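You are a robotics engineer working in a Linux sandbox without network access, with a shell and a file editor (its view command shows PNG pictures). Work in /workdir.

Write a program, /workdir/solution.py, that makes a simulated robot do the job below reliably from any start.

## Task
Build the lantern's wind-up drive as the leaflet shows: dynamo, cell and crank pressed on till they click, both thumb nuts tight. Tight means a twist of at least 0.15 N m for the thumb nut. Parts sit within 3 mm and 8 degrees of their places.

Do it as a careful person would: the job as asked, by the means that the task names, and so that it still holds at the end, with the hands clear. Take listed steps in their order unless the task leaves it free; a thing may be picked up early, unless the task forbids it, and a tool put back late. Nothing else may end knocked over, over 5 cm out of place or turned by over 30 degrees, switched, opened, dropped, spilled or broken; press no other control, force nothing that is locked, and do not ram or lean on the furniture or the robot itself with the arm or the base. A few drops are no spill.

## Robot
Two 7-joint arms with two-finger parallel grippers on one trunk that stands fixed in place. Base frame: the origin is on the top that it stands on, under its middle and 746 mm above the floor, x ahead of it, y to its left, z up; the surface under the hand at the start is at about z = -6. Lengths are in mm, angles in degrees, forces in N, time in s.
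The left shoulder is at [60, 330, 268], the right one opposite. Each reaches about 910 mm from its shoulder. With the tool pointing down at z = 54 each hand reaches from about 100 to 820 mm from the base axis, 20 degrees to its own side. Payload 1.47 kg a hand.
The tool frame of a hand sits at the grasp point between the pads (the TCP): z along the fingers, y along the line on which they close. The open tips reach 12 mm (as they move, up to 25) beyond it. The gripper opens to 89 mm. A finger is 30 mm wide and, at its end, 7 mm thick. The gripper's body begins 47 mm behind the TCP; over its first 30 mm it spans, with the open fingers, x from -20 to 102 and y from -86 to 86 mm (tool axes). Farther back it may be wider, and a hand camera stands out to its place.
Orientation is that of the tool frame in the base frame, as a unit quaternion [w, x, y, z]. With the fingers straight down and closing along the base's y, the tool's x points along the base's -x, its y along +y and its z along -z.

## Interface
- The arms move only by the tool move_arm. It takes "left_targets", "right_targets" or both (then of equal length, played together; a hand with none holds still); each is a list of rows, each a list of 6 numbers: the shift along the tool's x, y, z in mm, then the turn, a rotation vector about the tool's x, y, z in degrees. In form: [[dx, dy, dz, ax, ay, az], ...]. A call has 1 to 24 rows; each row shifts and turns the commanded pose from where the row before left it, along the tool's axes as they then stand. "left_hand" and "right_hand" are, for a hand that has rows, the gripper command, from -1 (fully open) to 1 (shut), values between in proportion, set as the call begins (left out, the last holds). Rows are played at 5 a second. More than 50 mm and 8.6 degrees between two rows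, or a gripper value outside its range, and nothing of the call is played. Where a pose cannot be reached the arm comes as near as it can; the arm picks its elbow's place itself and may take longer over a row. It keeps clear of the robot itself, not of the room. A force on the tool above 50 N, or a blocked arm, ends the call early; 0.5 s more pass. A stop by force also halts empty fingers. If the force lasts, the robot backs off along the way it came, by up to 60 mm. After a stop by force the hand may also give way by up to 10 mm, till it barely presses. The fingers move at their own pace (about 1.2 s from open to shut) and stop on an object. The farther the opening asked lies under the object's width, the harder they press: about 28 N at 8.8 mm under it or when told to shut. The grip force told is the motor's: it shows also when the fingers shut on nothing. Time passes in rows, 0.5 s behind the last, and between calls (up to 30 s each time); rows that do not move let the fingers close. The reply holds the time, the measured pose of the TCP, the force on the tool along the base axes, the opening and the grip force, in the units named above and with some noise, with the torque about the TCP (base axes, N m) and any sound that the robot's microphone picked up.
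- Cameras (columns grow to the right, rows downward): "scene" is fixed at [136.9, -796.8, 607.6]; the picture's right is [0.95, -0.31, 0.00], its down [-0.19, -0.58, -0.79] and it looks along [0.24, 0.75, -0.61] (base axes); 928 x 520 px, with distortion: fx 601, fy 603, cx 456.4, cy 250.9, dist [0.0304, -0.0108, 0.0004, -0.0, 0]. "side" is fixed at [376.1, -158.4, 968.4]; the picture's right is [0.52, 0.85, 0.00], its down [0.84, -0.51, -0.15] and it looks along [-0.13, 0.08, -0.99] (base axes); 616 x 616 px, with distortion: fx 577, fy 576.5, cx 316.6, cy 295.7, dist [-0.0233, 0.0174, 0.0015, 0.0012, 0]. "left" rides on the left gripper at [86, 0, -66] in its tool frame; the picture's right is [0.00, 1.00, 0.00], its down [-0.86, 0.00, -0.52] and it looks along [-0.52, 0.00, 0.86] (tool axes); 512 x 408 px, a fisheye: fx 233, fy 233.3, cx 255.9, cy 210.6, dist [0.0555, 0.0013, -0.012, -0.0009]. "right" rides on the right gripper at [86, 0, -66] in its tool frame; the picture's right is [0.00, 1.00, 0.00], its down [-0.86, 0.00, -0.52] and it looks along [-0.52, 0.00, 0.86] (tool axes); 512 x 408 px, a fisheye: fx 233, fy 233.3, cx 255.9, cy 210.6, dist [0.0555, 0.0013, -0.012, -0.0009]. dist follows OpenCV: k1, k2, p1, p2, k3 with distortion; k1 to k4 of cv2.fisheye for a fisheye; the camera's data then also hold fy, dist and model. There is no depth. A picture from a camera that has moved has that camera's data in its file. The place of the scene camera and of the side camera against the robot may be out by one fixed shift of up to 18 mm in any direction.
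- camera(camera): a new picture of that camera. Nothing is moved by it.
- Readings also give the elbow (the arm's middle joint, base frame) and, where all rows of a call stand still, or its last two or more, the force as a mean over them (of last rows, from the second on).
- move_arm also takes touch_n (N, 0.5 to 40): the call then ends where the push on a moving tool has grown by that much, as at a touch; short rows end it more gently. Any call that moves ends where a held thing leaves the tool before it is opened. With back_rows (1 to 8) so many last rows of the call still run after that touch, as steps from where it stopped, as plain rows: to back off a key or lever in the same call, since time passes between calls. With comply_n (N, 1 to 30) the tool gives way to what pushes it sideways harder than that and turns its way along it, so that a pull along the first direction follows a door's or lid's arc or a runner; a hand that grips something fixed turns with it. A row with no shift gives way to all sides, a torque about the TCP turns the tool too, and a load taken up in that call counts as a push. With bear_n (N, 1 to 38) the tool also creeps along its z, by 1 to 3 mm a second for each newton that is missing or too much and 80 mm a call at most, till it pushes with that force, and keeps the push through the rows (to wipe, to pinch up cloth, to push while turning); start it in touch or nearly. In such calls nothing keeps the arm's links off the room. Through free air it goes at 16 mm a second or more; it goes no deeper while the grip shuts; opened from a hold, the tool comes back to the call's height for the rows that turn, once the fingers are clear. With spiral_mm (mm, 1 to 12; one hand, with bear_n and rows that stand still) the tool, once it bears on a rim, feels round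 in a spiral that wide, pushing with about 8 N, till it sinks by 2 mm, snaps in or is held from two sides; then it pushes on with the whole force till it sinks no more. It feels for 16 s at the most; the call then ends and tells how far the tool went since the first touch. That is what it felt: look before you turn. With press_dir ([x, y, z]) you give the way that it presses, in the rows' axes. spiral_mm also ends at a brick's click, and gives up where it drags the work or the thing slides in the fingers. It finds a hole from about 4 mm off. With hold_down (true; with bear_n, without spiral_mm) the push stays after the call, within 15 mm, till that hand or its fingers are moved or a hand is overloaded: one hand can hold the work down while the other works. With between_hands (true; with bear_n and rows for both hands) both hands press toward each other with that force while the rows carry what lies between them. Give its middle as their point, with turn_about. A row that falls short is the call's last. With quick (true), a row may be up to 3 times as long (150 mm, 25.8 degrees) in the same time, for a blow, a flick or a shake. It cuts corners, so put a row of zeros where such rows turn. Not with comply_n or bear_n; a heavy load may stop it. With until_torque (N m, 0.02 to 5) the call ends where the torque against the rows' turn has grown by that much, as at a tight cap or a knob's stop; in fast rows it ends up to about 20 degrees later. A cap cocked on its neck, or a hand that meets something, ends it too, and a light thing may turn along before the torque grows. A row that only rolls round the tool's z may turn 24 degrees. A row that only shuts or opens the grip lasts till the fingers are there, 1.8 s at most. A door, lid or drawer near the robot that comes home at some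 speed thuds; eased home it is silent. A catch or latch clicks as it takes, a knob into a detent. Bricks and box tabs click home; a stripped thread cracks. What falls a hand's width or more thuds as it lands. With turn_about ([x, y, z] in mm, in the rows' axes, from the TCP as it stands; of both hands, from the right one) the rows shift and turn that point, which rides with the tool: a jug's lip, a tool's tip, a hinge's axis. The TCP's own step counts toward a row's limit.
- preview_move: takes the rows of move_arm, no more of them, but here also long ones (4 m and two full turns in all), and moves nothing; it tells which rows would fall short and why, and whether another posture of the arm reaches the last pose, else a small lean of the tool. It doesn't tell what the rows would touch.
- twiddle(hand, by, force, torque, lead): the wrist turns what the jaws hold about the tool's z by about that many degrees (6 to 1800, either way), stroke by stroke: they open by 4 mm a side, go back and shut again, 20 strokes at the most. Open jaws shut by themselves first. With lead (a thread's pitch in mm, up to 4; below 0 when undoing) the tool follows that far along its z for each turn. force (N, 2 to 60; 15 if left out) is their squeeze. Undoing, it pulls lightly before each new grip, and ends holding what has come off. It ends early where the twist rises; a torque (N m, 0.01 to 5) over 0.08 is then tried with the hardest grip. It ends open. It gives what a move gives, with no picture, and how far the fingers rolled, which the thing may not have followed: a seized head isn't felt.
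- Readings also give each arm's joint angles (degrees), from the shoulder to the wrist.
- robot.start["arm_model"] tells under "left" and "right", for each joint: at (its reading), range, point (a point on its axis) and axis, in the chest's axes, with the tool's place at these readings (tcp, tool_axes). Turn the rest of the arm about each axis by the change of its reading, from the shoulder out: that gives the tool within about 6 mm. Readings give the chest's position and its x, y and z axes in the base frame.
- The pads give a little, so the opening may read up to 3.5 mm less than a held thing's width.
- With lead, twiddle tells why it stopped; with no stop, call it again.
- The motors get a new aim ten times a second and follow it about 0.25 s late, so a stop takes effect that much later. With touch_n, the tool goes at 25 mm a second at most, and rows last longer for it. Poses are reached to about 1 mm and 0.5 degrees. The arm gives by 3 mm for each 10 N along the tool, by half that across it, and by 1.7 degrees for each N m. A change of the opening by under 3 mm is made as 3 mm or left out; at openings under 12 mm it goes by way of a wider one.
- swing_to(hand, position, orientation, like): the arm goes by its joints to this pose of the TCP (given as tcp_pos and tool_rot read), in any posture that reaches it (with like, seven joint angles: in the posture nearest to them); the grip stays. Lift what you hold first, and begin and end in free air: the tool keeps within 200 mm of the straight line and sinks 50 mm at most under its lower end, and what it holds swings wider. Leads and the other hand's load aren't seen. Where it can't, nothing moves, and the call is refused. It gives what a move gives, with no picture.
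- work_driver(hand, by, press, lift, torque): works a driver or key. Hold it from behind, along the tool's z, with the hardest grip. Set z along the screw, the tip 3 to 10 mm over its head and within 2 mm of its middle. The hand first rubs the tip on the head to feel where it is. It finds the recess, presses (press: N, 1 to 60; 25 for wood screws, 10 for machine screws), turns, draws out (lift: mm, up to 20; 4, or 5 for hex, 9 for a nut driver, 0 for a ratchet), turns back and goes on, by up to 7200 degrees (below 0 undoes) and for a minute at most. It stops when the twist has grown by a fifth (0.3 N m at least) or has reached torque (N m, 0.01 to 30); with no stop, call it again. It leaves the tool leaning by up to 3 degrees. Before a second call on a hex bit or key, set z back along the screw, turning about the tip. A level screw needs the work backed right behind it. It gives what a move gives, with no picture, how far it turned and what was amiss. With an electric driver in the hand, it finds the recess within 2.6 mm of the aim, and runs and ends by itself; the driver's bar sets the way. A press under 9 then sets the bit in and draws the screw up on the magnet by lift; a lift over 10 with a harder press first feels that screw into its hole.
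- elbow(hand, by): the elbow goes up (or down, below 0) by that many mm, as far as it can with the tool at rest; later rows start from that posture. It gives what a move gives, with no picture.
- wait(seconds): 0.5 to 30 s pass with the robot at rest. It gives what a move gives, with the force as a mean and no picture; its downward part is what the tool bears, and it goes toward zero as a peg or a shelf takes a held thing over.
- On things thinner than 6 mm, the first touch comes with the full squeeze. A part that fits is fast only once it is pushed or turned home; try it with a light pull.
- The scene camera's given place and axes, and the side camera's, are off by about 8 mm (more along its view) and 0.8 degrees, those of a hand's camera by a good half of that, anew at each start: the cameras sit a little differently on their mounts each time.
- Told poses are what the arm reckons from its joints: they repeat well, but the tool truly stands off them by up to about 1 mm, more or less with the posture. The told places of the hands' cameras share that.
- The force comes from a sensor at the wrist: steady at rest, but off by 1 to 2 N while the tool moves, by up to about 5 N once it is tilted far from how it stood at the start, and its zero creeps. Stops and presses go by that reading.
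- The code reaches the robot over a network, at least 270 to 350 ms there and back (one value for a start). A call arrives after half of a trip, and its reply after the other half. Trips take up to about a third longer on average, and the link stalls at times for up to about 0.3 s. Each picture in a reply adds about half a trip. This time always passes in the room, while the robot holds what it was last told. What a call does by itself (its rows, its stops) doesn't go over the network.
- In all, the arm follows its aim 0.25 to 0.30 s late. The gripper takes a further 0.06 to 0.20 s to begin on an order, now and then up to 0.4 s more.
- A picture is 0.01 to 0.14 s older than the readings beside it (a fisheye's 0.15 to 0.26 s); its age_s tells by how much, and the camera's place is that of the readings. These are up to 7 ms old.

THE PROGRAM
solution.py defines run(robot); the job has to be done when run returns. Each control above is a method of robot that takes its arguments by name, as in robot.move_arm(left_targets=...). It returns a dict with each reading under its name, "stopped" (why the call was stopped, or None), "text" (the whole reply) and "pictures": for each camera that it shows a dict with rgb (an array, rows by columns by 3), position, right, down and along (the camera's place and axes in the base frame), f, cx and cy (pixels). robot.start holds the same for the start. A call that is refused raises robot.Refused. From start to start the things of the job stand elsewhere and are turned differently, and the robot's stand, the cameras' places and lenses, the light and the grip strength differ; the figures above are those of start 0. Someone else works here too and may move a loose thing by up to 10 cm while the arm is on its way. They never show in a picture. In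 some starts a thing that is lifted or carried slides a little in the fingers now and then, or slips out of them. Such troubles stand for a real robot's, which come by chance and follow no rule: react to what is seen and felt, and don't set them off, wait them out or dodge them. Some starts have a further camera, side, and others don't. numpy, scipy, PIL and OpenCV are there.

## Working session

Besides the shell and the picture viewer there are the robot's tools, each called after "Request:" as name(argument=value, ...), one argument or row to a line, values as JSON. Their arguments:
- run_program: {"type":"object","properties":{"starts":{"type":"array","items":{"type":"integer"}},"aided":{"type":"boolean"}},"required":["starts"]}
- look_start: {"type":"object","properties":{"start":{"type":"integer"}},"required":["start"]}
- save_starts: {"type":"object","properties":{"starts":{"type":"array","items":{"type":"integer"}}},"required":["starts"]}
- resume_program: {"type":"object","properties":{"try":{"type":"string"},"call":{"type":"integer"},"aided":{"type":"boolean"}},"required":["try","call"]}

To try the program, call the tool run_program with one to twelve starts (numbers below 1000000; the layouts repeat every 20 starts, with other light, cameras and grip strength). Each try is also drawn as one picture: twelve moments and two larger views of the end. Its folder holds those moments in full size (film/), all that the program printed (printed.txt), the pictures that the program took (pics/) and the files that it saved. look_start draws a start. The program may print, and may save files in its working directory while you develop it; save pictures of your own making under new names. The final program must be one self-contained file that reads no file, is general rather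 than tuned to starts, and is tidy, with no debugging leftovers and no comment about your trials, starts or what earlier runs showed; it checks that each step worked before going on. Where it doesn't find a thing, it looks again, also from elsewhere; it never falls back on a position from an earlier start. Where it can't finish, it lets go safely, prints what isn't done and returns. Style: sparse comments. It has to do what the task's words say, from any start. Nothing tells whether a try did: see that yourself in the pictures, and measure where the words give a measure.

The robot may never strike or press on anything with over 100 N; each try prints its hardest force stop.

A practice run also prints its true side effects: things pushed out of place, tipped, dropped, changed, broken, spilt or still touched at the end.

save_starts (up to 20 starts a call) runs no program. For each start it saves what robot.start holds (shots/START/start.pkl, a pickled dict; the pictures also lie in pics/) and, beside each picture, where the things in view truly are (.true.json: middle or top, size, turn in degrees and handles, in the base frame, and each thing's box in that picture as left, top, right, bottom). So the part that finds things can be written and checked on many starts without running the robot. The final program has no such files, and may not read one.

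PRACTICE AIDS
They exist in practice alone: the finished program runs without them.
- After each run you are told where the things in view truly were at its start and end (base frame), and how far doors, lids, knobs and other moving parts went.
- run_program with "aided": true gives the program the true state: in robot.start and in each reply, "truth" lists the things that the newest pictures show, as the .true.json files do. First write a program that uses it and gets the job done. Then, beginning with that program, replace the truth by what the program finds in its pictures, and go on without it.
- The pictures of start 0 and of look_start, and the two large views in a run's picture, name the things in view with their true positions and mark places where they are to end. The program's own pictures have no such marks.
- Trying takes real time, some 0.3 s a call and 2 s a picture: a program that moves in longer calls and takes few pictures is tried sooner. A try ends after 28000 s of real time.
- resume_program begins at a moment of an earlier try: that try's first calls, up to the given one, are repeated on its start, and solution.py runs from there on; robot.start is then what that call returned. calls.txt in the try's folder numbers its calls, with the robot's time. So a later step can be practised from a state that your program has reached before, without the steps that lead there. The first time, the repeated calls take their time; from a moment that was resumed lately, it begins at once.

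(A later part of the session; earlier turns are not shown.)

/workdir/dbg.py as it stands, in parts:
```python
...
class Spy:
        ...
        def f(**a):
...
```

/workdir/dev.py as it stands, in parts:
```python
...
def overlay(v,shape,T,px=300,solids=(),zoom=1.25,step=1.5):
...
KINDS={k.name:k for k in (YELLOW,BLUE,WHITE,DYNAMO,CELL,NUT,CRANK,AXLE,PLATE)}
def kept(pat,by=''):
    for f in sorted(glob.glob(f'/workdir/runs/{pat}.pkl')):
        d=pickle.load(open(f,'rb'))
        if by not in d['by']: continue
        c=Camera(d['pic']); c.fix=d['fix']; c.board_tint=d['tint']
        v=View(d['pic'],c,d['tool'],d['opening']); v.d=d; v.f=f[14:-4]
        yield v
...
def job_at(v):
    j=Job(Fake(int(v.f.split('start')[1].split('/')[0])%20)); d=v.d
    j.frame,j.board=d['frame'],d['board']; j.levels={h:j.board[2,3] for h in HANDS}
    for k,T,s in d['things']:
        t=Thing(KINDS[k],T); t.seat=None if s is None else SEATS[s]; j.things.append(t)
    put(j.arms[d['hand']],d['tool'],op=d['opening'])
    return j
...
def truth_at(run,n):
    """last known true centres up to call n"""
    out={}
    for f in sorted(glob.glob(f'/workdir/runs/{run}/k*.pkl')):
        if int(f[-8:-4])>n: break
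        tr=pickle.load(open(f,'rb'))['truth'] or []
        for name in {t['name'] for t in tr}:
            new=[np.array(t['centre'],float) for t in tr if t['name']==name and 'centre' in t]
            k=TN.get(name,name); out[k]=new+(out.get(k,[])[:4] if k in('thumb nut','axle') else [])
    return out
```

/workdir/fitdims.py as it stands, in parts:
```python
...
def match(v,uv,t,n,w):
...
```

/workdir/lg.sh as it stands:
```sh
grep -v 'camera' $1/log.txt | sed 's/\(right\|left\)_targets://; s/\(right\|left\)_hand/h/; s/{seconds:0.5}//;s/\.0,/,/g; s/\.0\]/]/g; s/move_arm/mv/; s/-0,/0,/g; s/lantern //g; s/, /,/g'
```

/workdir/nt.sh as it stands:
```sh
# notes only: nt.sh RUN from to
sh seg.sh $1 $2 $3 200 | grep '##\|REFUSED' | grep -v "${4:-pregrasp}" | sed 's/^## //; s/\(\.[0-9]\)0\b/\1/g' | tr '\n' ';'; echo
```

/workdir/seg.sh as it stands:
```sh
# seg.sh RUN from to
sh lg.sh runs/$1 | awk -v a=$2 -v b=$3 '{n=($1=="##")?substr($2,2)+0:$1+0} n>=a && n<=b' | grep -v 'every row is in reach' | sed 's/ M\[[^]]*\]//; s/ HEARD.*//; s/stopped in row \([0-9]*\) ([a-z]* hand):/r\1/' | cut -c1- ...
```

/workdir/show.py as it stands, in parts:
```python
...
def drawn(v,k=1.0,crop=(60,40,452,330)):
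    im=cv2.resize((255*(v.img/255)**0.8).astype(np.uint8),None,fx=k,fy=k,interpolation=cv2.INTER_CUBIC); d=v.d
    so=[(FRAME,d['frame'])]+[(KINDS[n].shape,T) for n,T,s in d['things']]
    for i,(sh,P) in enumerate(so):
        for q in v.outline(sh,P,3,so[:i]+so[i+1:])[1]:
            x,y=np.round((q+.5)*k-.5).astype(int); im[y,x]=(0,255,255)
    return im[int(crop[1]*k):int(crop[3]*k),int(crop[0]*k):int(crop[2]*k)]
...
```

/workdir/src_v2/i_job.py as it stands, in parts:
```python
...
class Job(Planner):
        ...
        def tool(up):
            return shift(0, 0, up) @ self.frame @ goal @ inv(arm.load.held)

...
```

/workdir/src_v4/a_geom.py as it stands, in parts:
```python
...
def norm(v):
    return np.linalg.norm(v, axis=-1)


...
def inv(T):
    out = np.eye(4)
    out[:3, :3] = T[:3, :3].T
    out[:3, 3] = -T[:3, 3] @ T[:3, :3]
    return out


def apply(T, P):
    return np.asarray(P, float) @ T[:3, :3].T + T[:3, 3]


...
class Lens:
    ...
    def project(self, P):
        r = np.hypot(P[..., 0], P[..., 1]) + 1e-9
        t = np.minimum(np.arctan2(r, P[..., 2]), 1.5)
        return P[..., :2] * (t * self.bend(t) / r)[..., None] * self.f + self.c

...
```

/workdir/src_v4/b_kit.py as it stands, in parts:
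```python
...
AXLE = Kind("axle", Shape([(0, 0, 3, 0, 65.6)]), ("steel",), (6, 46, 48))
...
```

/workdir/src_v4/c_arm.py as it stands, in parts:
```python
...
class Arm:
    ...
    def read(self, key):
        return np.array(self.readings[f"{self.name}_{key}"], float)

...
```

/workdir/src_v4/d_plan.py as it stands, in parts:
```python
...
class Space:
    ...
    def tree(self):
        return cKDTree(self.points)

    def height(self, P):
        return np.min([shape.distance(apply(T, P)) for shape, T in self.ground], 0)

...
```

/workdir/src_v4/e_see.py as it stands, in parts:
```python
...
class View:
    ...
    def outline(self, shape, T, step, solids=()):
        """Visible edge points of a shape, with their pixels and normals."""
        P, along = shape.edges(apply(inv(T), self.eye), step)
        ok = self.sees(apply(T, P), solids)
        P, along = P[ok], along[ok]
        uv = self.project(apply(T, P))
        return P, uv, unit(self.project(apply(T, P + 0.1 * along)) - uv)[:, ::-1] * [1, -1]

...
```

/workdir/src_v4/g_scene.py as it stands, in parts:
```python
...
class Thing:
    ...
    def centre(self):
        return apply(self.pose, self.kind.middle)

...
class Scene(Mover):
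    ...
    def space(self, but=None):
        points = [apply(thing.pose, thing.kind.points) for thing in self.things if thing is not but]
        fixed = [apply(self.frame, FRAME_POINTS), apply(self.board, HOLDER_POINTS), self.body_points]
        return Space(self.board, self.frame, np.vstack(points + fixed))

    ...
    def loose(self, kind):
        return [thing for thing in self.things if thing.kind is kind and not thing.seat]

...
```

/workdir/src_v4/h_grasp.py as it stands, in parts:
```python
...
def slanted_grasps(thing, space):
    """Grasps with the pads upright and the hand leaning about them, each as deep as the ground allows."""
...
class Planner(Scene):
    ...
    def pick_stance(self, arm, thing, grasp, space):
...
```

```bash
cd /workdir; sh nt.sh 014_start20 0 520 'pregrasp\|frame' | cut -c1-7000
```

```text
@17 calib left [391.01,-150.22,6.67] -85.78 [-0.05,3.46,-4.51] [0.38,0.49,0.51,0.49,0.47];@34 level left True -0.92;@54 calib right [391.1,-150.51,7.6] -86.34 [-1.23,0.04,-4.04] [0.46,0.53,0.58,0.51,0.49];@72 level right True -1.46;@73 board 0.3 [1.37,0.11,-0.0] -0.02;@73 identify yellow gear 0.76 [[391.78,126.17,11.99],13.99];@73 identify blue gear 0.88 [[446.17,27.36,15.02],0.55];@73 identify white gear 0.79 [[215.28,-393.67,24.05],0.91];@73 identify cell 0.46 [[291.4,124.72,5.68],87.45];@73 identify thumb nut 0.64 [[283.36,-36.42,12.61],16.65];@73 identify thumb nut 0.8 [[207.5,-330.94,10.59],3.72];@73 identify dynamo 0.17 [[487.74,-86.52,20.39],5.21];@73 identify crank 0.57 [[474.7,-365.78,14.27],93.93];@84 inspect dynamo 0.48 [487.07,-86.83,21.7] 2.18 [-0.67,-0.31,0.26] -0.95;@90 plan dynamo right True [0.0,0.0,1.83] lean 0.0 0.0 left 0.0;@102 entry [-0.08,-0.29,2.42] [0.24,-0.41,0.07];@103 down [-0.17,-0.09,1.12] [0.08,-0.41,0.07];@106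 seated dynamo 1 0.4 [-0.0,0.02,0.53] 15.0;@112 press 16 2.0 [];@114 press 27 1.0 [snap];@117 seated dynamo 1 0.41 [-0.01,0.02,-1.08] 15.0;@128 inspect cell 0.87 [292.93,124.53,5.24] 88.34 [1.54,-0.19,-0.44] -1.33;@132 plan cell right False [0.85,0.0,0.31] lean 0.0 0.0 left 90.0;@134 TROUBLE something is in the way at the cell;@154 inspect cell 0.68 [292.73,123.56,5.26] 95.52 [-0.09,-0.43,0.41] -2.02;@158 plan cell left False [1.41,0.03,0.42] lean 20.0 20.0 left 90.0;@160 TROUBLE something is in the way at the cell;@179 inspect cell 0.73 [291.76,123.93,4.19] 85.63 [-1.07,-0.09,-1.07] -2.8;@184 plan cell left False [1.4,3.03,0.35] lean 10.0 10.0 left 90.0;@203 inspect cell 0.78 [341.09,17.27,14.32] 89.37 [1.01,-0.09,-1.58] -0.57;@207 plan cell left False [2.21,1.02,0.19] lean 57.0 33.0 left 0.0;@228 inspect cell 0.65 [342.4,17.08,23.11] 0.64 [1.9,-0.1,-0.53] 0.27;@232 plan cell left True [0.0,0.0,0.42] lean 0.0 0.0 left 0.0;@244 entry [0.15,-0.46,6.96] [-0.24,0.29,-0.24];@245 down [0.05,-0.45,1.46] [-0.24,0.29,-0.24];@248 seated cell 1 0.52 [0.03,-0.0,1.02] 75.0;@254 press 16 1.7 [];@256 press 27 0.5 [snap];@259 seated cell 1 0.51 [0.0,0.0,-0.43] 75.0;@268 inspect axle 0.28 [244.53,-33.81,39.1] 0.12 [0.87,2.18,0.36] 0.35;@268 TROUBLE the axle is not where it was;@284 identify axle 0.18 False;@303 identify axle 0.18 False;@320 identify axle 0.18 False;@331 identify axle 0.18 False;@348 identify axle 0.18 False;@361 identify axle 0.18 False;@370 identify axle 0.18 False;@370 TROUBLE no axle is to be seen;@387 identify axle 0.15 False;@404 identify axle 0.15 False;@419 identify axle 0.15 False;@430 identify axle 0.17 [[327.91,98.49,9.11],89.93];@439 inspect axle 0.53 [242.31,10.88,38.97] 0.39 [1.5,1.96,-0.17] -0.19;@443 plan axle right True [0.0,0.0,0.0] lean 0.0 0.0 left 0.0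;@455 entry [0.34,-0.33,22.53] [0.14,0.26,0.13];@456 push [0.15,-0.11,2.93] [0.14,0.26,0.13];@457 down [-0.04,-0.0,-0.07] [0.14,0.26,0.13];@460 seated axle 1 0.31 [0.0,0.0,0.06] -60.0;@472 inspect axle 0.38 [238.78,55.61,38.89] 0.24 [0.83,1.79,0.15] 0.13;@478 plan axle left True [0.0,0.0,0.0] lean 0.0 0.0 left 0.0;@490 entry [-0.02,0.01,29.46] [0.1,0.25,-0.22];@491 down [0.45,-0.52,-0.04] [0.02,0.33,-0.22];@494 seated axle 1 0.25 [0.0,-0.0,-0.22] -60.0;@504 inspect axle 0.08 [338.77,103.15,8.59] 90.0 [10.86,4.66,-0.11] -0.0;@504 TROUBLE the axle is not where it was;
```

```bash
cd /workdir && sh nt.sh 014_start25 250 420 'pregrasp\|frame' | cut -c1-3500; echo; sh nt.sh 014_start34 250 480 'pregrasp' | cut -c1-5000
```

```text
@253 entry [0.2,0.38,21.28] [-0.18,0.0,-0.05];@255 push [0.52,-0.1,15.68] [-0.18,0.0,-0.05];@256 down [0.9,0.42,-0.42] [-0.18,0.0,-0.05];@259 seated axle 1 0.39 [-0.0,-0.0,-0.88] 45.0;@269 inspect axle 0.62 [234.08,104.06,37.83] 0.21 [0.83,1.2,-0.81] -0.82;@273 plan axle left True [0.0,0.0,0.0] lean 0.0 0.0 left 0.0;@285 entry [-0.58,0.26,29.68] [0.16,-0.09,0.18];@286 down [0.04,-0.01,0.08] [0.08,-0.0,0.18];@289 seated axle 1 0.45 [0.0,-0.01,-0.79] 45.0;@299 inspect axle 0.31 [296.06,-37.02,8.49] 90.0 [1.39,0.44,-0.0] 0.0;@299 TROUBLE no way to take hold of the axle;@315 inspect axle 0.26 [298.07,-36.29,8.49] 90.0 [2.0,0.74,-0.0] -0.0;@315 TROUBLE the axle is not where it was;@330 identify axle 0.43 [[296.84,-37.2,8.57],90.06];@339 inspect axle 0.3 [297.3,-36.82,8.49] 90.0 [0.46,0.39,-0.08] -0.0;@339 TROUBLE no way to take hold of the axle;@355 inspect axle 0.34 [298.45,-37.71,8.49] 90.0 [1.15,-0.9,0.0] 0.0;@355 TROUBLE no way to take hold of the axle;@370 inspect axle 0.23 [297.96,-37.28,8.49] 90.0 [-0.49,0.43,-0.0] 0.0;@370 TROUBLE the axle is not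 where it was;@386 identify axle 0.18 False;@399 identify axle 0.31 [[295.1,-36.55,7.69],90.0];@408 inspect axle 0.44 [295.83,-37.04,7.69] 90.0 [0.72,-0.48,-0.0] 0.0;@408 TROUBLE no way to take hold of the axle;

@252 frame 0.49 [0.49,0.45] -0.16;@256 entry [-0.08,-0.76,6.16] [0.28,0.57,0.25];@257 down [-0.39,-0.7,1.66] [0.28,0.57,0.25];@260 frame 0.48 [0.25,0.44] -0.01;@260 seated cell 1 0.49 [-0.0,0.0,0.95] -180.0;@266 press 16 0.8 [snap];@269 frame 0.48 [-0.31,-0.19] 0.0;@269 seated cell 1 0.42 [0.0,-0.0,0.86] -180.0;@283 inspect axle 0.51 [166.41,136.47,39.08] 0.18 [0.43,-0.64,-0.46] -0.47;@287 plan axle left True [2.0,0.14,0.18] lean 10.0 10.0 left 0.0;@293 TROUBLE the axle slipped out;@301 frame 0.51 [-0.55,-0.93] -0.42;@310 identify axle 0.51 [[231.52,134.77,9.4],90.0];@320 inspect axle 0.7 [172.05,181.37,38.67] 0.18 [0.48,-0.39,-0.87] -0.88;@324 plan axle left True [3.0,0.26,0.11] lean 20.0 20.0 left 0.0;@332 frame 0.55 [-0.56,0.23] -0.1;@336 entry [-0.23,0.51,19.65] [0.32,0.06,0.0];@337 down [-0.71,0.25,-0.45] [0.4,0.13,0.02];@340 frame 0.48 [0.16,-0.13] 0.18;@340 seated axle 1 0.44 [-0.0,0.01,-0.97] -0.0;@351 inspect axle 0.6 [177.63,226.53,40.22] 0.05 [0.47,0.12,0.67] 0.67;@356 plan axle left True [3.0,0.47,0.06] lean 20.0 20.0 left 0.0;@364 frame 0.65 [0.82,0.45] -0.21;@368 entry [0.06,-0.52,32.85] [-0.06,0.12,0.03];@370 push [-0.08,-0.23,20.15] [-0.06,0.12,0.03];@371 down [-0.11,0.1,15.65] [-0.14,0.02,0.09];@375 probe [-0.08,1.09,32.95] [0.05,-0.28,-0.05];@377 push [0.23,1.25,32.45] [-0.13,-0.14,0.06];@381 probe [-1.84,0.72,33.76] [0.43,-0.01,-0.01];@383 push [-1.36,0.89,33.56] [0.36,-0.1,-0.02];@387 probe [-0.66,-0.42,33.66] [0.1,0.13,0.02];@389 push [-0.87,-0.44,33.55] [0.03,0.04,0.01];@393 probe [0.24,-1.22,33.66] [0.19,0.05,0.01];@395 push [1.37,-0.64,33.55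] [-0.04,-0.04,-0.0];@398 probe [-1.3,-0.84,33.65] [-0.38,-0.08,0.08];@400 push [-1.78,-1.03,33.45] [-0.14,0.02,0.09];@404 probe [-0.51,-2.5,33.45] [-0.04,-0.04,-0.0];@406 push [-0.5,-2.52,32.16] [0.19,0.05,0.01];@410 probe [1.85,-0.23,33.35] [-0.38,-0.08,0.08];@412 push [2.9,0.32,32.85] [-0.7,-0.25,-0.03];@415 probe [-0.14,-2.16,29.15] [0.03,0.04,0.01];@416 down [-1.03,-1.8,0.77] [0.52,0.06,0.09];@419 frame 0.61 [0.11,0.22] -0.06;@419 seated axle 1 0.21 [-0.0,0.0,-0.13] -45.0;@422 frame 0.5 [0.11,-0.17] 0.06;@422 seated axle 2 0.12 [-0.0,0.01,0.0] -45.0;@425 frame 0.52 [0.28,-0.4] -0.02;@425 seated axle 3 0.1 [0.01,0.01,-0.13] -45.0;@425 TROUBLE the axle does not sit in its place;@432 frame 0.53 [-0.19,-0.58] -0.06;@441 inspect axle 0.26 [296.57,-10.07,45.67] 0.17 [6.41,4.42,0.13] 0.12;@445 plan axle left True [0.0,0.01,0.01] lean 0.0 0.0 left 0.0;@449 TROUBLE the fingers missed the axle;@456 frame 0.44 [-0.18,0.46] -0.07;@465 identify axle 0.15 False;@478 identify axle 0.36 [[232.35,129.96,8.49],90.0];
```

```bash
cd /workdir && sh seg.sh 014_start34 356 378 210; ls runs/014_start34/k0[34]*.pkl | tr '\n' ' '; cat show.py
```

```text
## @356 plan axle left True [3.00,0.47,0.06] lean 20.00 20.00 left 0.00
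## @356 pregrasp axle 70 0.68 [-0.27,-0.31,-0.00]
357 l mv {touch_n:5,[2.1,-0.3,7.6,-0.1,0.1,0.2]} t804.6 p[178.3,226.4,105.3] F[0,-0.2,0.6] o20.1 g0.1 
358 l mv {touch_n:5,[8.5,0.6,22.5,0.5,0,-0.4]} t806.4 p[178.4,225.4,80.7] F[-0.1,-0.2,0.5] o20.1 g0.1 
359 l mv {[0,0,0,0,0,0],h:1.0} t808.1 p[178.3,225.5,80.6] F[-0.2,-0.2,0.4] o6.0 g26.8 
362 l mv {[235,32.5,-135.7,15.3,0.2,42.3]} t812.6 p[290,-14.7,128.4] F[0.2,-0.3,0.1] o6.0 g27.2 q[47,11,14,119,-11,69,-16] 
363 l wait  t813.9 p[290,-14.2,128.6] F[0,-0.2,0.2] o6.0 g27.1 
## @364 frame 0.65 [0.82,0.45] -0.21
365 l mv {touch_n:3.5,[1.4,-0.6,0.6,0,-0.1,0.3]} t815.7 p[290.6,-16,128] F[-0.1,-0.2,0.3] o6.0 g26.6 
366 l mv {touch_n:3.5,[0.7,-0.3,4.2,-0.1,0,-0.1]} t817.2 p[291.2,-14.8,123.2] F[-0.1,-0.2,0.4] o6.0 g26.9 
367 l mv {touch_n:3.5,[0.9,0.5,1.6,-0.1,0,-0.1]} t818.4 p[291.2,-15.1,121.1] F[0.1,-0.6,0.1] o6.0 g27.0 
368 l mv {touch_n:3.5,[1.8,0.4,4.8,0.1,-0.1,0.1]} t820.2 p[290.4,-15.1,119.2] F[0.1,0.2,0.4] o6.0 g26.5 r5 TOUCH
## @368 entry [0.06,-0.52,32.85] [-0.06,0.12,0.03]
369 l mv {bear_n:8,[0,0,0,0,0,0]} t822.2 p[290.7,-15,106.5] F[0.2,-0.1,0.4] o6.0 g27.6 
370 l mv {[-0.1,0,-0.2,0,0,0]} t823.3 p[290.7,-15,106.5] F[0.1,0,0.4] o6.0 g27.2 
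## @370 push [-0.08,-0.23,20.15] [-0.06,0.12,0.03]
371 l mv {touch_n:5,[7.3,0,19.9,0,0,0]} t824.8 p[290.9,-14.9,102] F[0.2,-0.1,0.7] o6.0 g27.2 r4 TOUCH
## @371 down [-0.11,0.10,15.65] [-0.14,0.02,0.09]
372 l mv {[-7.3,0,-20.1,0,0,0]} t827.8 p[290.4,-14.6,123.6] F[-0.1,-0.1,0.4] o6.0 g27.1 q[47,12,14,119,-11,69,-16] 
373 l mv {touch_n:3.5,[1.1,-1.5,0.7,0.2,0,-0]} t828.8 p[292.3,-15.4,122.5] F[-0.1,-0.2,0.4] o6.0 g27.1 
374 l mv {touch_n:3.5,[0.2,0.3,1.2,0.2,0,-0]} t829.9 p[291.8,-15.3,121.5] F[-0.2,-0.2,0.2] o6.0 g26.5 
375 l mv {touch_n:3.5,[1.8,-0.2,5.2,-0.3,0,0.1]} t831.6 p[291.5,-15.3,119.3] F[-0.2,-0.2,0.5] o6.0 g27.0 r5 TOUCH
## @375 probe [-0.08,1.09,32.95] [0.05,-0.28,-0.05]
376 l mv {bear_n:8,[0,0,0,0,0,0]} t833.6 p[291.4,-16.1,118.4] F[-2.2,1.3,7.6] o6.0 g26.9 
377 l mv {[-1.1,0,-2.9,0,0,0]} t834.6 p[291.8,-15.4,118.8] F[-0.6,-0.7,0.8] o6.0 g27.1 
## @377 push [0.23,1.25,32.45] [-0.13,-0.14,0.06]
378 l mv {[-1.6,0,-4.3,0,0,0]} t836.0 p[291.6,-15.5,123.6] F[-0.1,-0.2,0.3] o6.0 g27.2 
runs/014_start34/k0301.pkl runs/014_start34/k0304.pkl runs/014_start34/k0307.pkl runs/014_start34/k0310.pkl runs/014_start34/k0313.pkl runs/014_start34/k0316.pkl runs/014_start34/k0320.pkl runs/014_start34/k0324.pkl runs/014_start34/k0328.pkl runs/014_start34/k0332.pkl runs/014_start34/k0340.pkl runs/014_start34/k0344.pkl runs/014_start34/k0348.pkl runs/014_start34/k0351.pkl runs/014_start34/k0356.pkl runs/014_start34/k0360.pkl runs/014_start34/k0364.pkl runs/014_start34/k0419.pkl runs/014_start34/k0422.pkl runs/014_start34/k0425.pkl runs/014_start34/k0432.pkl runs/014_start34/k0435.pkl runs/014_start34/k0438.pkl runs/014_start34/k0441.pkl runs/014_start34/k0445.pkl runs/014_start34/k0456.pkl runs/014_start34/k0459.pkl runs/014_start34/k0462.pkl runs/014_start34/k0465.pkl runs/014_start34/k0468.pkl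 runs/014_start34/k0471.pkl runs/014_start34/k0478.pkl runs/014_start34/k0483.pkl runs/014_start34/k0486.pkl runs/014_start34/k0489.pkl runs/014_start34/k0495.pkl runs/014_start34/k0498.pkl # show.py out cols px pat... : kept views with the believed scene drawn in
exec(open('/workdir/dev.py').read())
def drawn(v,k=1.0,crop=(60,40,452,330)):
    im=cv2.resize((255*(v.img/255)**0.8).astype(np.uint8),None,fx=k,fy=k,interpolation=cv2.INTER_CUBIC); d=v.d
    so=[(FRAME,d['frame'])]+[(KINDS[n].shape,T) for n,T,s in d['things']]
    for i,(sh,P) in enumerate(so):
        for q in v.outline(sh,P,3,so[:i]+so[i+1:])[1]:
            x,y=np.round((q+.5)*k-.5).astype(int); im[y,x]=(0,255,255)
    return im[int(crop[1]*k):int(crop[3]*k),int(crop[0]*k):int(crop[2]*k)]
if len(sys.argv)>2:
    c=int(sys.argv[1]); ims=[drawn(v,float(sys.argv[2])) for p in sys.argv[3:] for v in kept(p)]; ims+=[0*ims[0]]*(-len(ims)%c)
    cv2.imwrite('/tmp/a.png',np.vstack([np.hstack(ims[i:i+c]) for i in range(0,len(ims),c)])[...,::-1])
```

```bash
cd /workdir && cat > /tmp/s.py <<'E'
exec(open('show.py').read())
ims=[drawn(v,3,(190,90,330,290)) for p in ('360','364','419') for v in kept('014_start34/k0'+p)]
cv2.imwrite('/tmp/a.png',np.hstack(ims)[...,::-1])
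E
python3 - < /tmp/s.py
```

```text
(no output)
```

View /tmp/a.png

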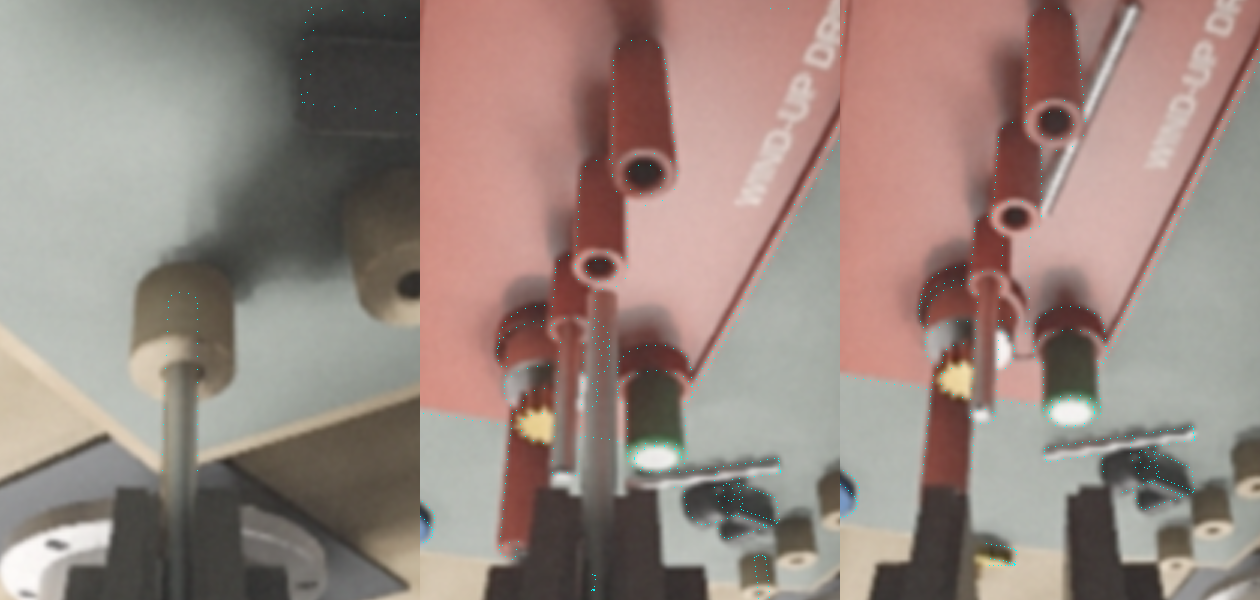

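```bash
cd /workdir && cat > cases.py <<'E'
# cases(pattern, text): (view, job, thing) at each distinct place where the log has that TROUBLE text
exec(open('/workdir/dev.py').read())
def cases(pat,text='no way to take hold of the'):
    for r in sorted(glob.glob('/workdir/runs/'+pat)):
        seen=[]; L=open(glob.glob(r+'/**/log.txt',recursive=True)[0]).read().split('\n'); last=None
        for l in L:
            m=re.match(r'## @(\d+) inspect ([a-z ]+) [-\d.]+ \[([^\]]*)\]',l)
            if m: last=(m.group(2),np.array(eval(m.group(3))))
            m=re.match(r'## @(\d+) TROUBLE '+text,l)
            if m and all(norm(last[1]-s)>8 for s in seen):
                seen.append(last[1]); n=int(m.group(1))
                fs=[f for f in sorted(glob.glob(r+'/k*.pkl')) if int(f[-8:-4])>n]
                if not fs: continue
                v=next(kept(fs[0][14:-4])); j=job_at(v)
                t=min(j.loose(KINDS[last[0]]),key=lambda t:norm(t.centre-last[1]))
                yield v,j,t
E
cat > /tmp/s.py <<'E'
exec(open('cases.py').read())
for pat in ('013_*','014_*'):
  for v,j,t in cases(pat):
    if t.kind is not AXLE: continue
    sp=j.space(t); gs=list(slanted_grasps(t,sp))
    near=sp.tree.query(apply(t.pose,t.kind.points))[0].min()
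    o=[]
    for arm in j.arms.values():
        ok=[g for g in gs if j.pick_stance(arm,t,g,sp)]
        o.append((len(ok),sum(g.lean<60 for g in ok)))
    print(v.f,t.centre.round(),'frame',apply(inv(j.frame),t.centre).round(),'tilt %.0f near %.1f'%(t.tilt,near),'low %.1f'%sp.height(apply(t.pose,t.kind.points)).min(),len(gs),sorted({round(g.lean) for g in gs}),o)
E
time python3 - < /tmp/s.py
```

```text
013_start100/k0348 [237. -66.  10.] frame [ -95. -148.    3.] tilt 90 near 7.4 low -0.0 12 [90] [(0, 0), (0, 0)]
013_start102/k0245 [225. 134.  10.] frame [-105. -109.    3.] tilt 90 near 0.2 low -0.0 2 [90] [(0, 0), (0, 0)]
013_start102/k0318 [277. 101.  18.] frame [-76. -53.  11.] tilt 77 near 0.3 low 0.1 64 [44, 56, 57, 66, 67, 76, 77, 86, 87, 110, 122, 134] [(0, 0), (0, 0)]
013_start102/k0441 [269. 103.  16.] frame [-78. -61.  10.] tilt 75 near 0.4 low -1.7 42 [55, 65, 75, 85, 95] [(0, 0), (0, 0)]
013_start103/k0215 [270. -48.   2.] frame [-35. -95.   3.] tilt 90 near 0.7 low -0.0 0 [] [(0, 0), (0, 0)]
013_start104/k0485 [ 88. 259.  25.] frame [-301. -268.   17.] tilt 59 near 0.4 low 6.9 878 [2, 7, 14, 26, 39, 49, 59, 69, 79, 90, 92, 104, 116, 125] [(0, 0), (0, 0)]
013_start104/k0595 [235. 226.   7.] frame [-257. -123.   -1.] tilt 90 near 0.3 low -2.6 0 [] [(0, 0), (0, 0)]
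013_start105/k0229 [307. -17.   8.] frame [-98. -60.   9.] tilt 79 near 0.4 low -0.0 106 [46, 59, 69, 79, 89, 99] [(41, 0), (41, 0)]
013_start106/k0310 [335.  76.   4.] frame [-124.  -71.    3.] tilt 90 near 0.6 low -0.0 0 [] [(0, 0), (0, 0)]
013_start106/k0349 [303. 141.   4.] frame [-188. -103.    3.] tilt 90 near 5.3 low -0.0 10 [90] [(0, 0), (0, 0)]
013_start107/k0619 [ 214. -294.    5.] frame [ 187. -140.    3.] tilt 90 near 0.2 low -0.0 22 [90] [(0, 0), (0, 0)]
013_start108/k0221 [325. 139.   8.] frame [-117.  -81.    3.] tilt 90 near 1.9 low -0.0 0 [] [(0, 0), (0, 0)]
013_start108/k0367 [287. 139.   8.] frame [-116. -119.    3.] tilt 90 near 0.8 low -0.0 0 [] [(0, 0), (0, 0)]
013_start109/k0241 [290.  36.   9.] frame [-105.  -65.    7.] tilt 83 near 0.3 low -0.0 0 [] [(0, 0), (0, 0)]
013_start109/k0460 [144. 140.   5.] frame [-226. -198.    3.] tilt 90 near 0.3 low -0.0 8 [90] [(0, 0), (0, 0)]
013_start110/k0804 [435. -14.   2.] frame [118.  40.   3.] tilt 90 near 1.5 low 0.1 0 [] [(0, 0), (0, 0)]
013_start111/k0255 [297.  18.  12.] frame [-13. -63.   9.] tilt 80 near 0.9 low 0.0 18 [60, 70, 90, 100, 113] [(0, 0), (0, 0)]
014_start20/k0871 [ 398. -252.   36.] frame [102.   0.  30.] tilt 3 near 0.7 low -3.5 78 [0, 2, 3, 8, 12, 18, 20, 22, 31, 33, 35, 36, 43, 45, 47, 55, 57, 59, 60, 64, 66] [(0, 0), (0, 0)]
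014_start25/k0306 [296. -37.   8.] frame [-79. -71.   3.] tilt 90 near 2.8 low -0.0 0 [] [(0, 0), (0, 0)]
014_start34/k0495 [232. 132.   9.] frame [-127.  -77.    3.] tilt 90 near 0.3 low -0.0 2 [90] [(0, 0), (0, 0)]
real	2m41.246s
user	2m40.995s
sys	0m0.111s
```

```bash
cd /workdir && cat > /tmp/s.py <<'E'
exec(open('cases.py').read())
ims=[]
for pat in ('013_*','014_*'):
  for v,j,t in cases(pat):
    if t.kind is not AXLE: continue
    n=v.d['n']; run=v.f.split('/')[0]
    fs=[f for f in sorted(glob.glob(f'/workdir/runs/{run}/k*.pkl')) if int(f[-8:-4])<n]
    w=next(kept(fs[-3][14:-4]))
    im=overlay(w,AXLE.shape,t.pose,280,zoom=1.7,step=4); cv2.putText(im,v.f[9:],(4,14),0,0.5,(255,255,0),1); ims.append(im)
c=5; ims+=[0*ims[0]]*(-len(ims)%c)
cv2.imwrite('/tmp/a.png',np.vstack([np.hstack(ims[i:i+c]) for i in range(0,len(ims),c)])[...,::-1])
E
time python3 - < /tmp/s.py
```

```text
real	0m0.856s
user	0m0.886s
sys	0m0.119s
```

View /tmp/a.png

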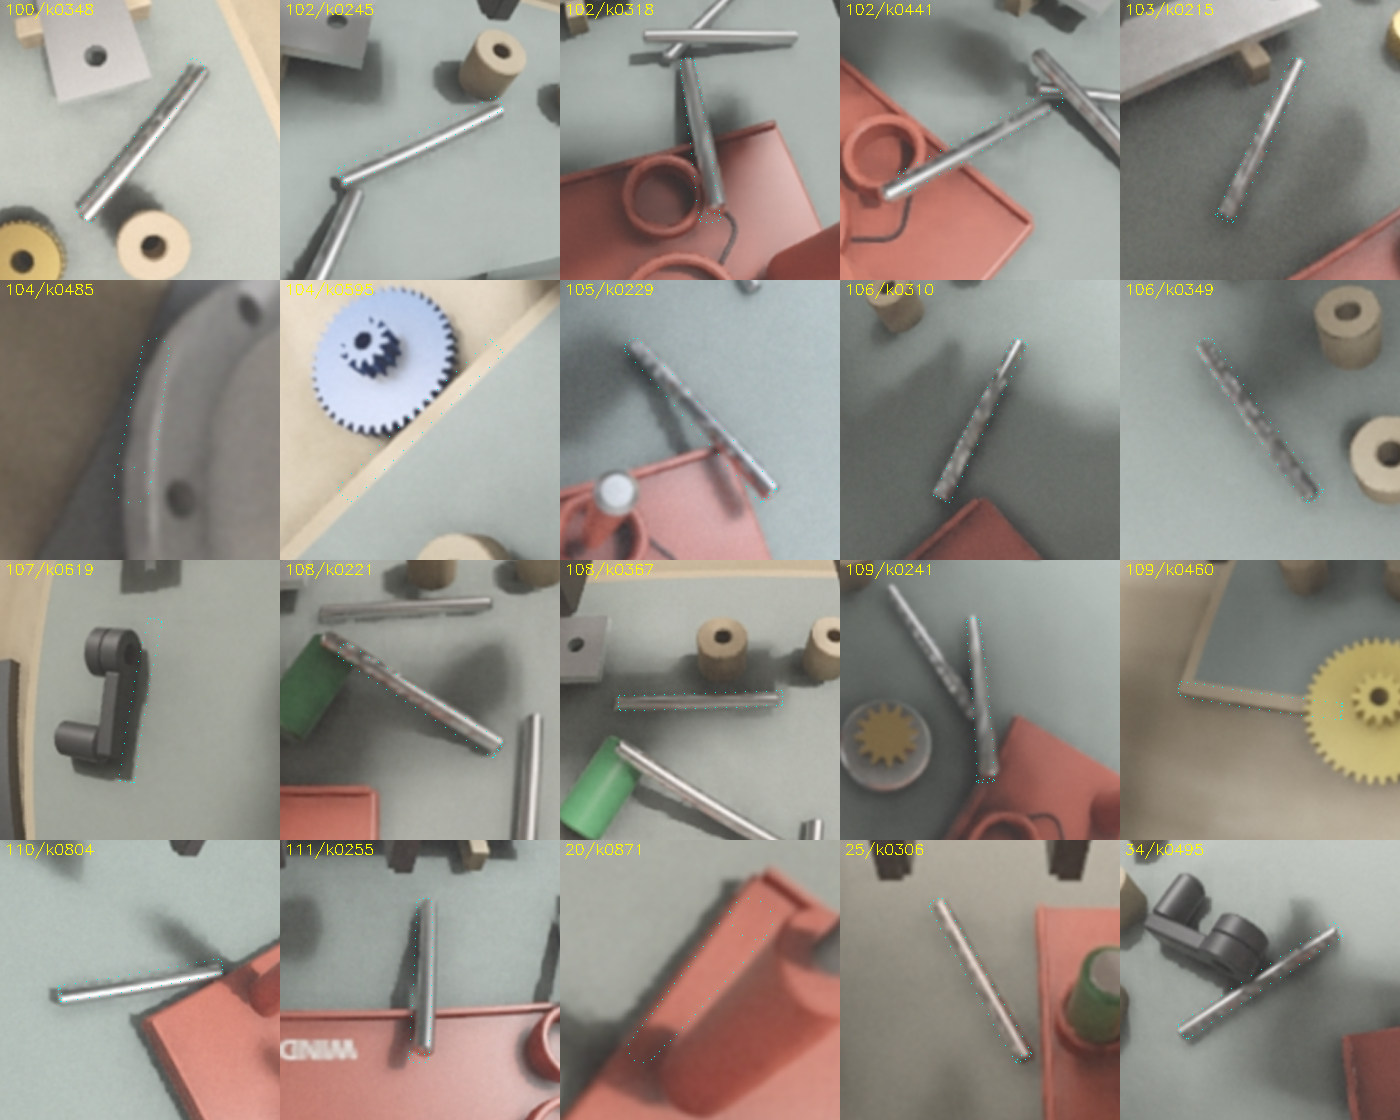

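```bash
cd /workdir && for r in runs/013_*; do f=$(find $r -name log.txt); grep '##' $f | grep -A9 'plan axle [a-z]* True' | grep -v 'frame\|pregrasp\|inspect\|identify' | awk '/plan/{show=($0 !~ /lean ([0-9.]+) \1/); split($0,a,"lean "); split(a[2],b," "); show=(b[1]-b[2]>3||b[2]-b[1]>3||b[1]>35)&&/True/} show' | sed 's/## //; s/ \[[^]]*\]$//' | tr '\n' ';' | cut -c1-900; echo; done
```

```text
@815 plan axle right True [0.00,2.48,0.00] lean 19.02 0.00 left 0.00;@815 TROUBLE the axle has moved;
```

```bash
cd /workdir && for r in runs/013_*; do f=$(find $r -name log.txt); echo $r $(grep '##' $f | grep -B6 'seated' | grep  'plan\|inspect\|seated' | sed 's/## //' | tr '\n' ';' | cut -c1-600); done
```

```text
runs/013_start100 @256 plan axle right True [0.00,0.00,0.00] lean 0.00 0.00 left 0.00;@272 seated axle 1 0.48 [-0.00,-0.01,-0.47] 120.00;@303 seated axle 1 0.61 [0.00,0.00,-0.55] 120.00;
runs/013_start101
runs/013_start102
runs/013_start103
runs/013_start104 @242 plan axle left True [0.00,0.00,0.06] lean 0.00 0.00 left 0.00;@258 seated axle 1 0.42 [-0.01,-0.00,-0.84] -165.00;
runs/013_start105
runs/013_start106 @247 plan axle right True [0.00,0.00,0.03] lean 0.00 0.00 left 0.00;@263 seated axle 1 0.63 [0.03,0.03,-0.91] -180.00;
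runs/013_start107 @250 plan axle left True [0.00,0.00,0.11] lean 0.00 0.00 left 0.00;@266 seated axle 1 0.59 [0.00,0.00,-0.74] 120.00;@299 seated axle 1 0.36 [-0.01,-0.01,-0.51] -45.00;
runs/013_start108
runs/013_start109
runs/013_start110 @271 seated axle 1 0.45 [-0.00,0.00,-0.54] -165.00;@287 plan axle left True [0.00,0.31,0.01] lean 0.00 0.00 left 0.00;@303 seated axle 1 0.51 [-0.02,0.02,0.40] 150.00;
runs/013_start111 @222 plan axle left True [0.00,0.00,0.11] lean 0.00 0.00 left 0.00;@238 seated axle 1 0.55 [0.02,0.00,-1.22] -165.00;
```

```bash
cd /workdir && cat > /tmp/s.py <<'E'
exec(open('dev.py').read())
ims=[]
for v in kept('014_start[23][04]/k0*','mount'):
    if not v.d['load'] or v.d['load'][0]!='axle': continue
    H=v.d['load'][1]; T=v.tool@H
    uv=v.project(apply(T,[0,0,0]))
    im=cv2.resize((255*(v.img/255)**0.8).astype(np.uint8),None,fx=5,fy=5,interpolation=cv2.INTER_CUBIC)
    for q in v.outline(AXLE.shape,T,1.5)[1]:
        cv2.circle(im,tuple(np.round((q+.5)*5-.5).astype(int)),1,(0,255,255),-1)
    x,y=(uv*5).astype(int); im=im[y-100:y+420,x-70:x+70].copy(); cv2.putText(im,v.f[9:],(4,14),0,0.5,(255,255,0),1); ims.append(im)
cv2.imwrite('/tmp/a.png',np.hstack(ims)[...,::-1])
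E
time python3 - < /tmp/s.py; f=$(find runs/013_start101 -name log.txt); grep '##' $f | grep 'inspect\|plan' | sed -n '8,30p' | cut -c1-110
```

```text
## @237 inspect axle 0.38 [238.39,-5.52,13.97] 81.81 [-0.85,-1.41,-2.14] -0.00
## @242 plan axle left False [9.07,2.28,2.80] lean 23.14 28.37 left 90.00
## @262 inspect axle 0.49 [263.88,123.75,9.29] 90.00 [0.09,0.98,-3.51] 0.00
## @266 plan axle left False [7.00,0.43,2.76] lean 0.00 0.00 left 90.00
## @285 inspect axle 0.21 [231.03,19.68,9.29] 90.00 [-0.61,0.20,-0.00] 0.00
## @311 inspect axle 0.40 [230.99,19.93,9.29] 90.00 [-0.73,2.40,-2.41] 0.00
## @315 plan axle left False [7.00,2.06,3.65] lean 0.00 0.00 left 90.00
## @336 inspect axle 0.52 [256.74,-264.60,9.29] 90.00 [2.62,0.85,-0.29] 0.00
## @341 plan axle left False [7.00,0.00,3.17] lean 0.00 0.00 left 90.00
## @360 inspect axle 0.52 [254.16,-264.18,9.29] 90.00 [-0.24,0.80,-0.10] 0.00
## @365 plan axle left False [7.00,0.83,3.51] lean 0.00 0.00 left 90.00
## @384 inspect axle 0.57 [252.38,-263.43,9.29] 90.00 [-1.73,1.24,-0.00] 0.00
## @388 plan axle left False [7.00,0.34,2.95] lean 0.00 0.00 left 90.00
## @408 inspect axle 0.48 [253.53,-265.45,9.29] 90.00 [-0.04,-0.45,-0.16] -0.00
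## @412 plan axle left False [7.00,1.46,3.47] lean 0.00 0.00 left 90.00
## @453 inspect axle 0.56 [263.45,122.51,9.29] 90.00 [-0.34,-1.40,-0.71] -0.00
## @459 plan axle left False [7.00,5.61,4.25] lean 0.00 0.00 left 90.00
## @477 inspect axle 0.66 [265.57,126.68,9.29] 90.00 [1.92,1.90,-26.89] 0.00
## @482 plan axle left False [7.00,0.45,4.25] lean 0.00 0.00 left 90.00
## @501 inspect axle 0.44 [262.41,122.50,9.29] 90.00 [-1.46,-2.10,-0.46] 0.00
## @506 plan axle left False [7.00,3.82,4.25] lean 0.00 0.00 left 90.00
## @525 inspect axle 0.51 [264.48,125.44,9.29] 90.00 [-0.03,0.94,0.00] 0.00
## @529 plan axle left False [7.00,4.27,4.24] lean 0.00 0.00 left 90.00
real	0m0.815s
user	0m0.797s
sys	0m0.152s
```

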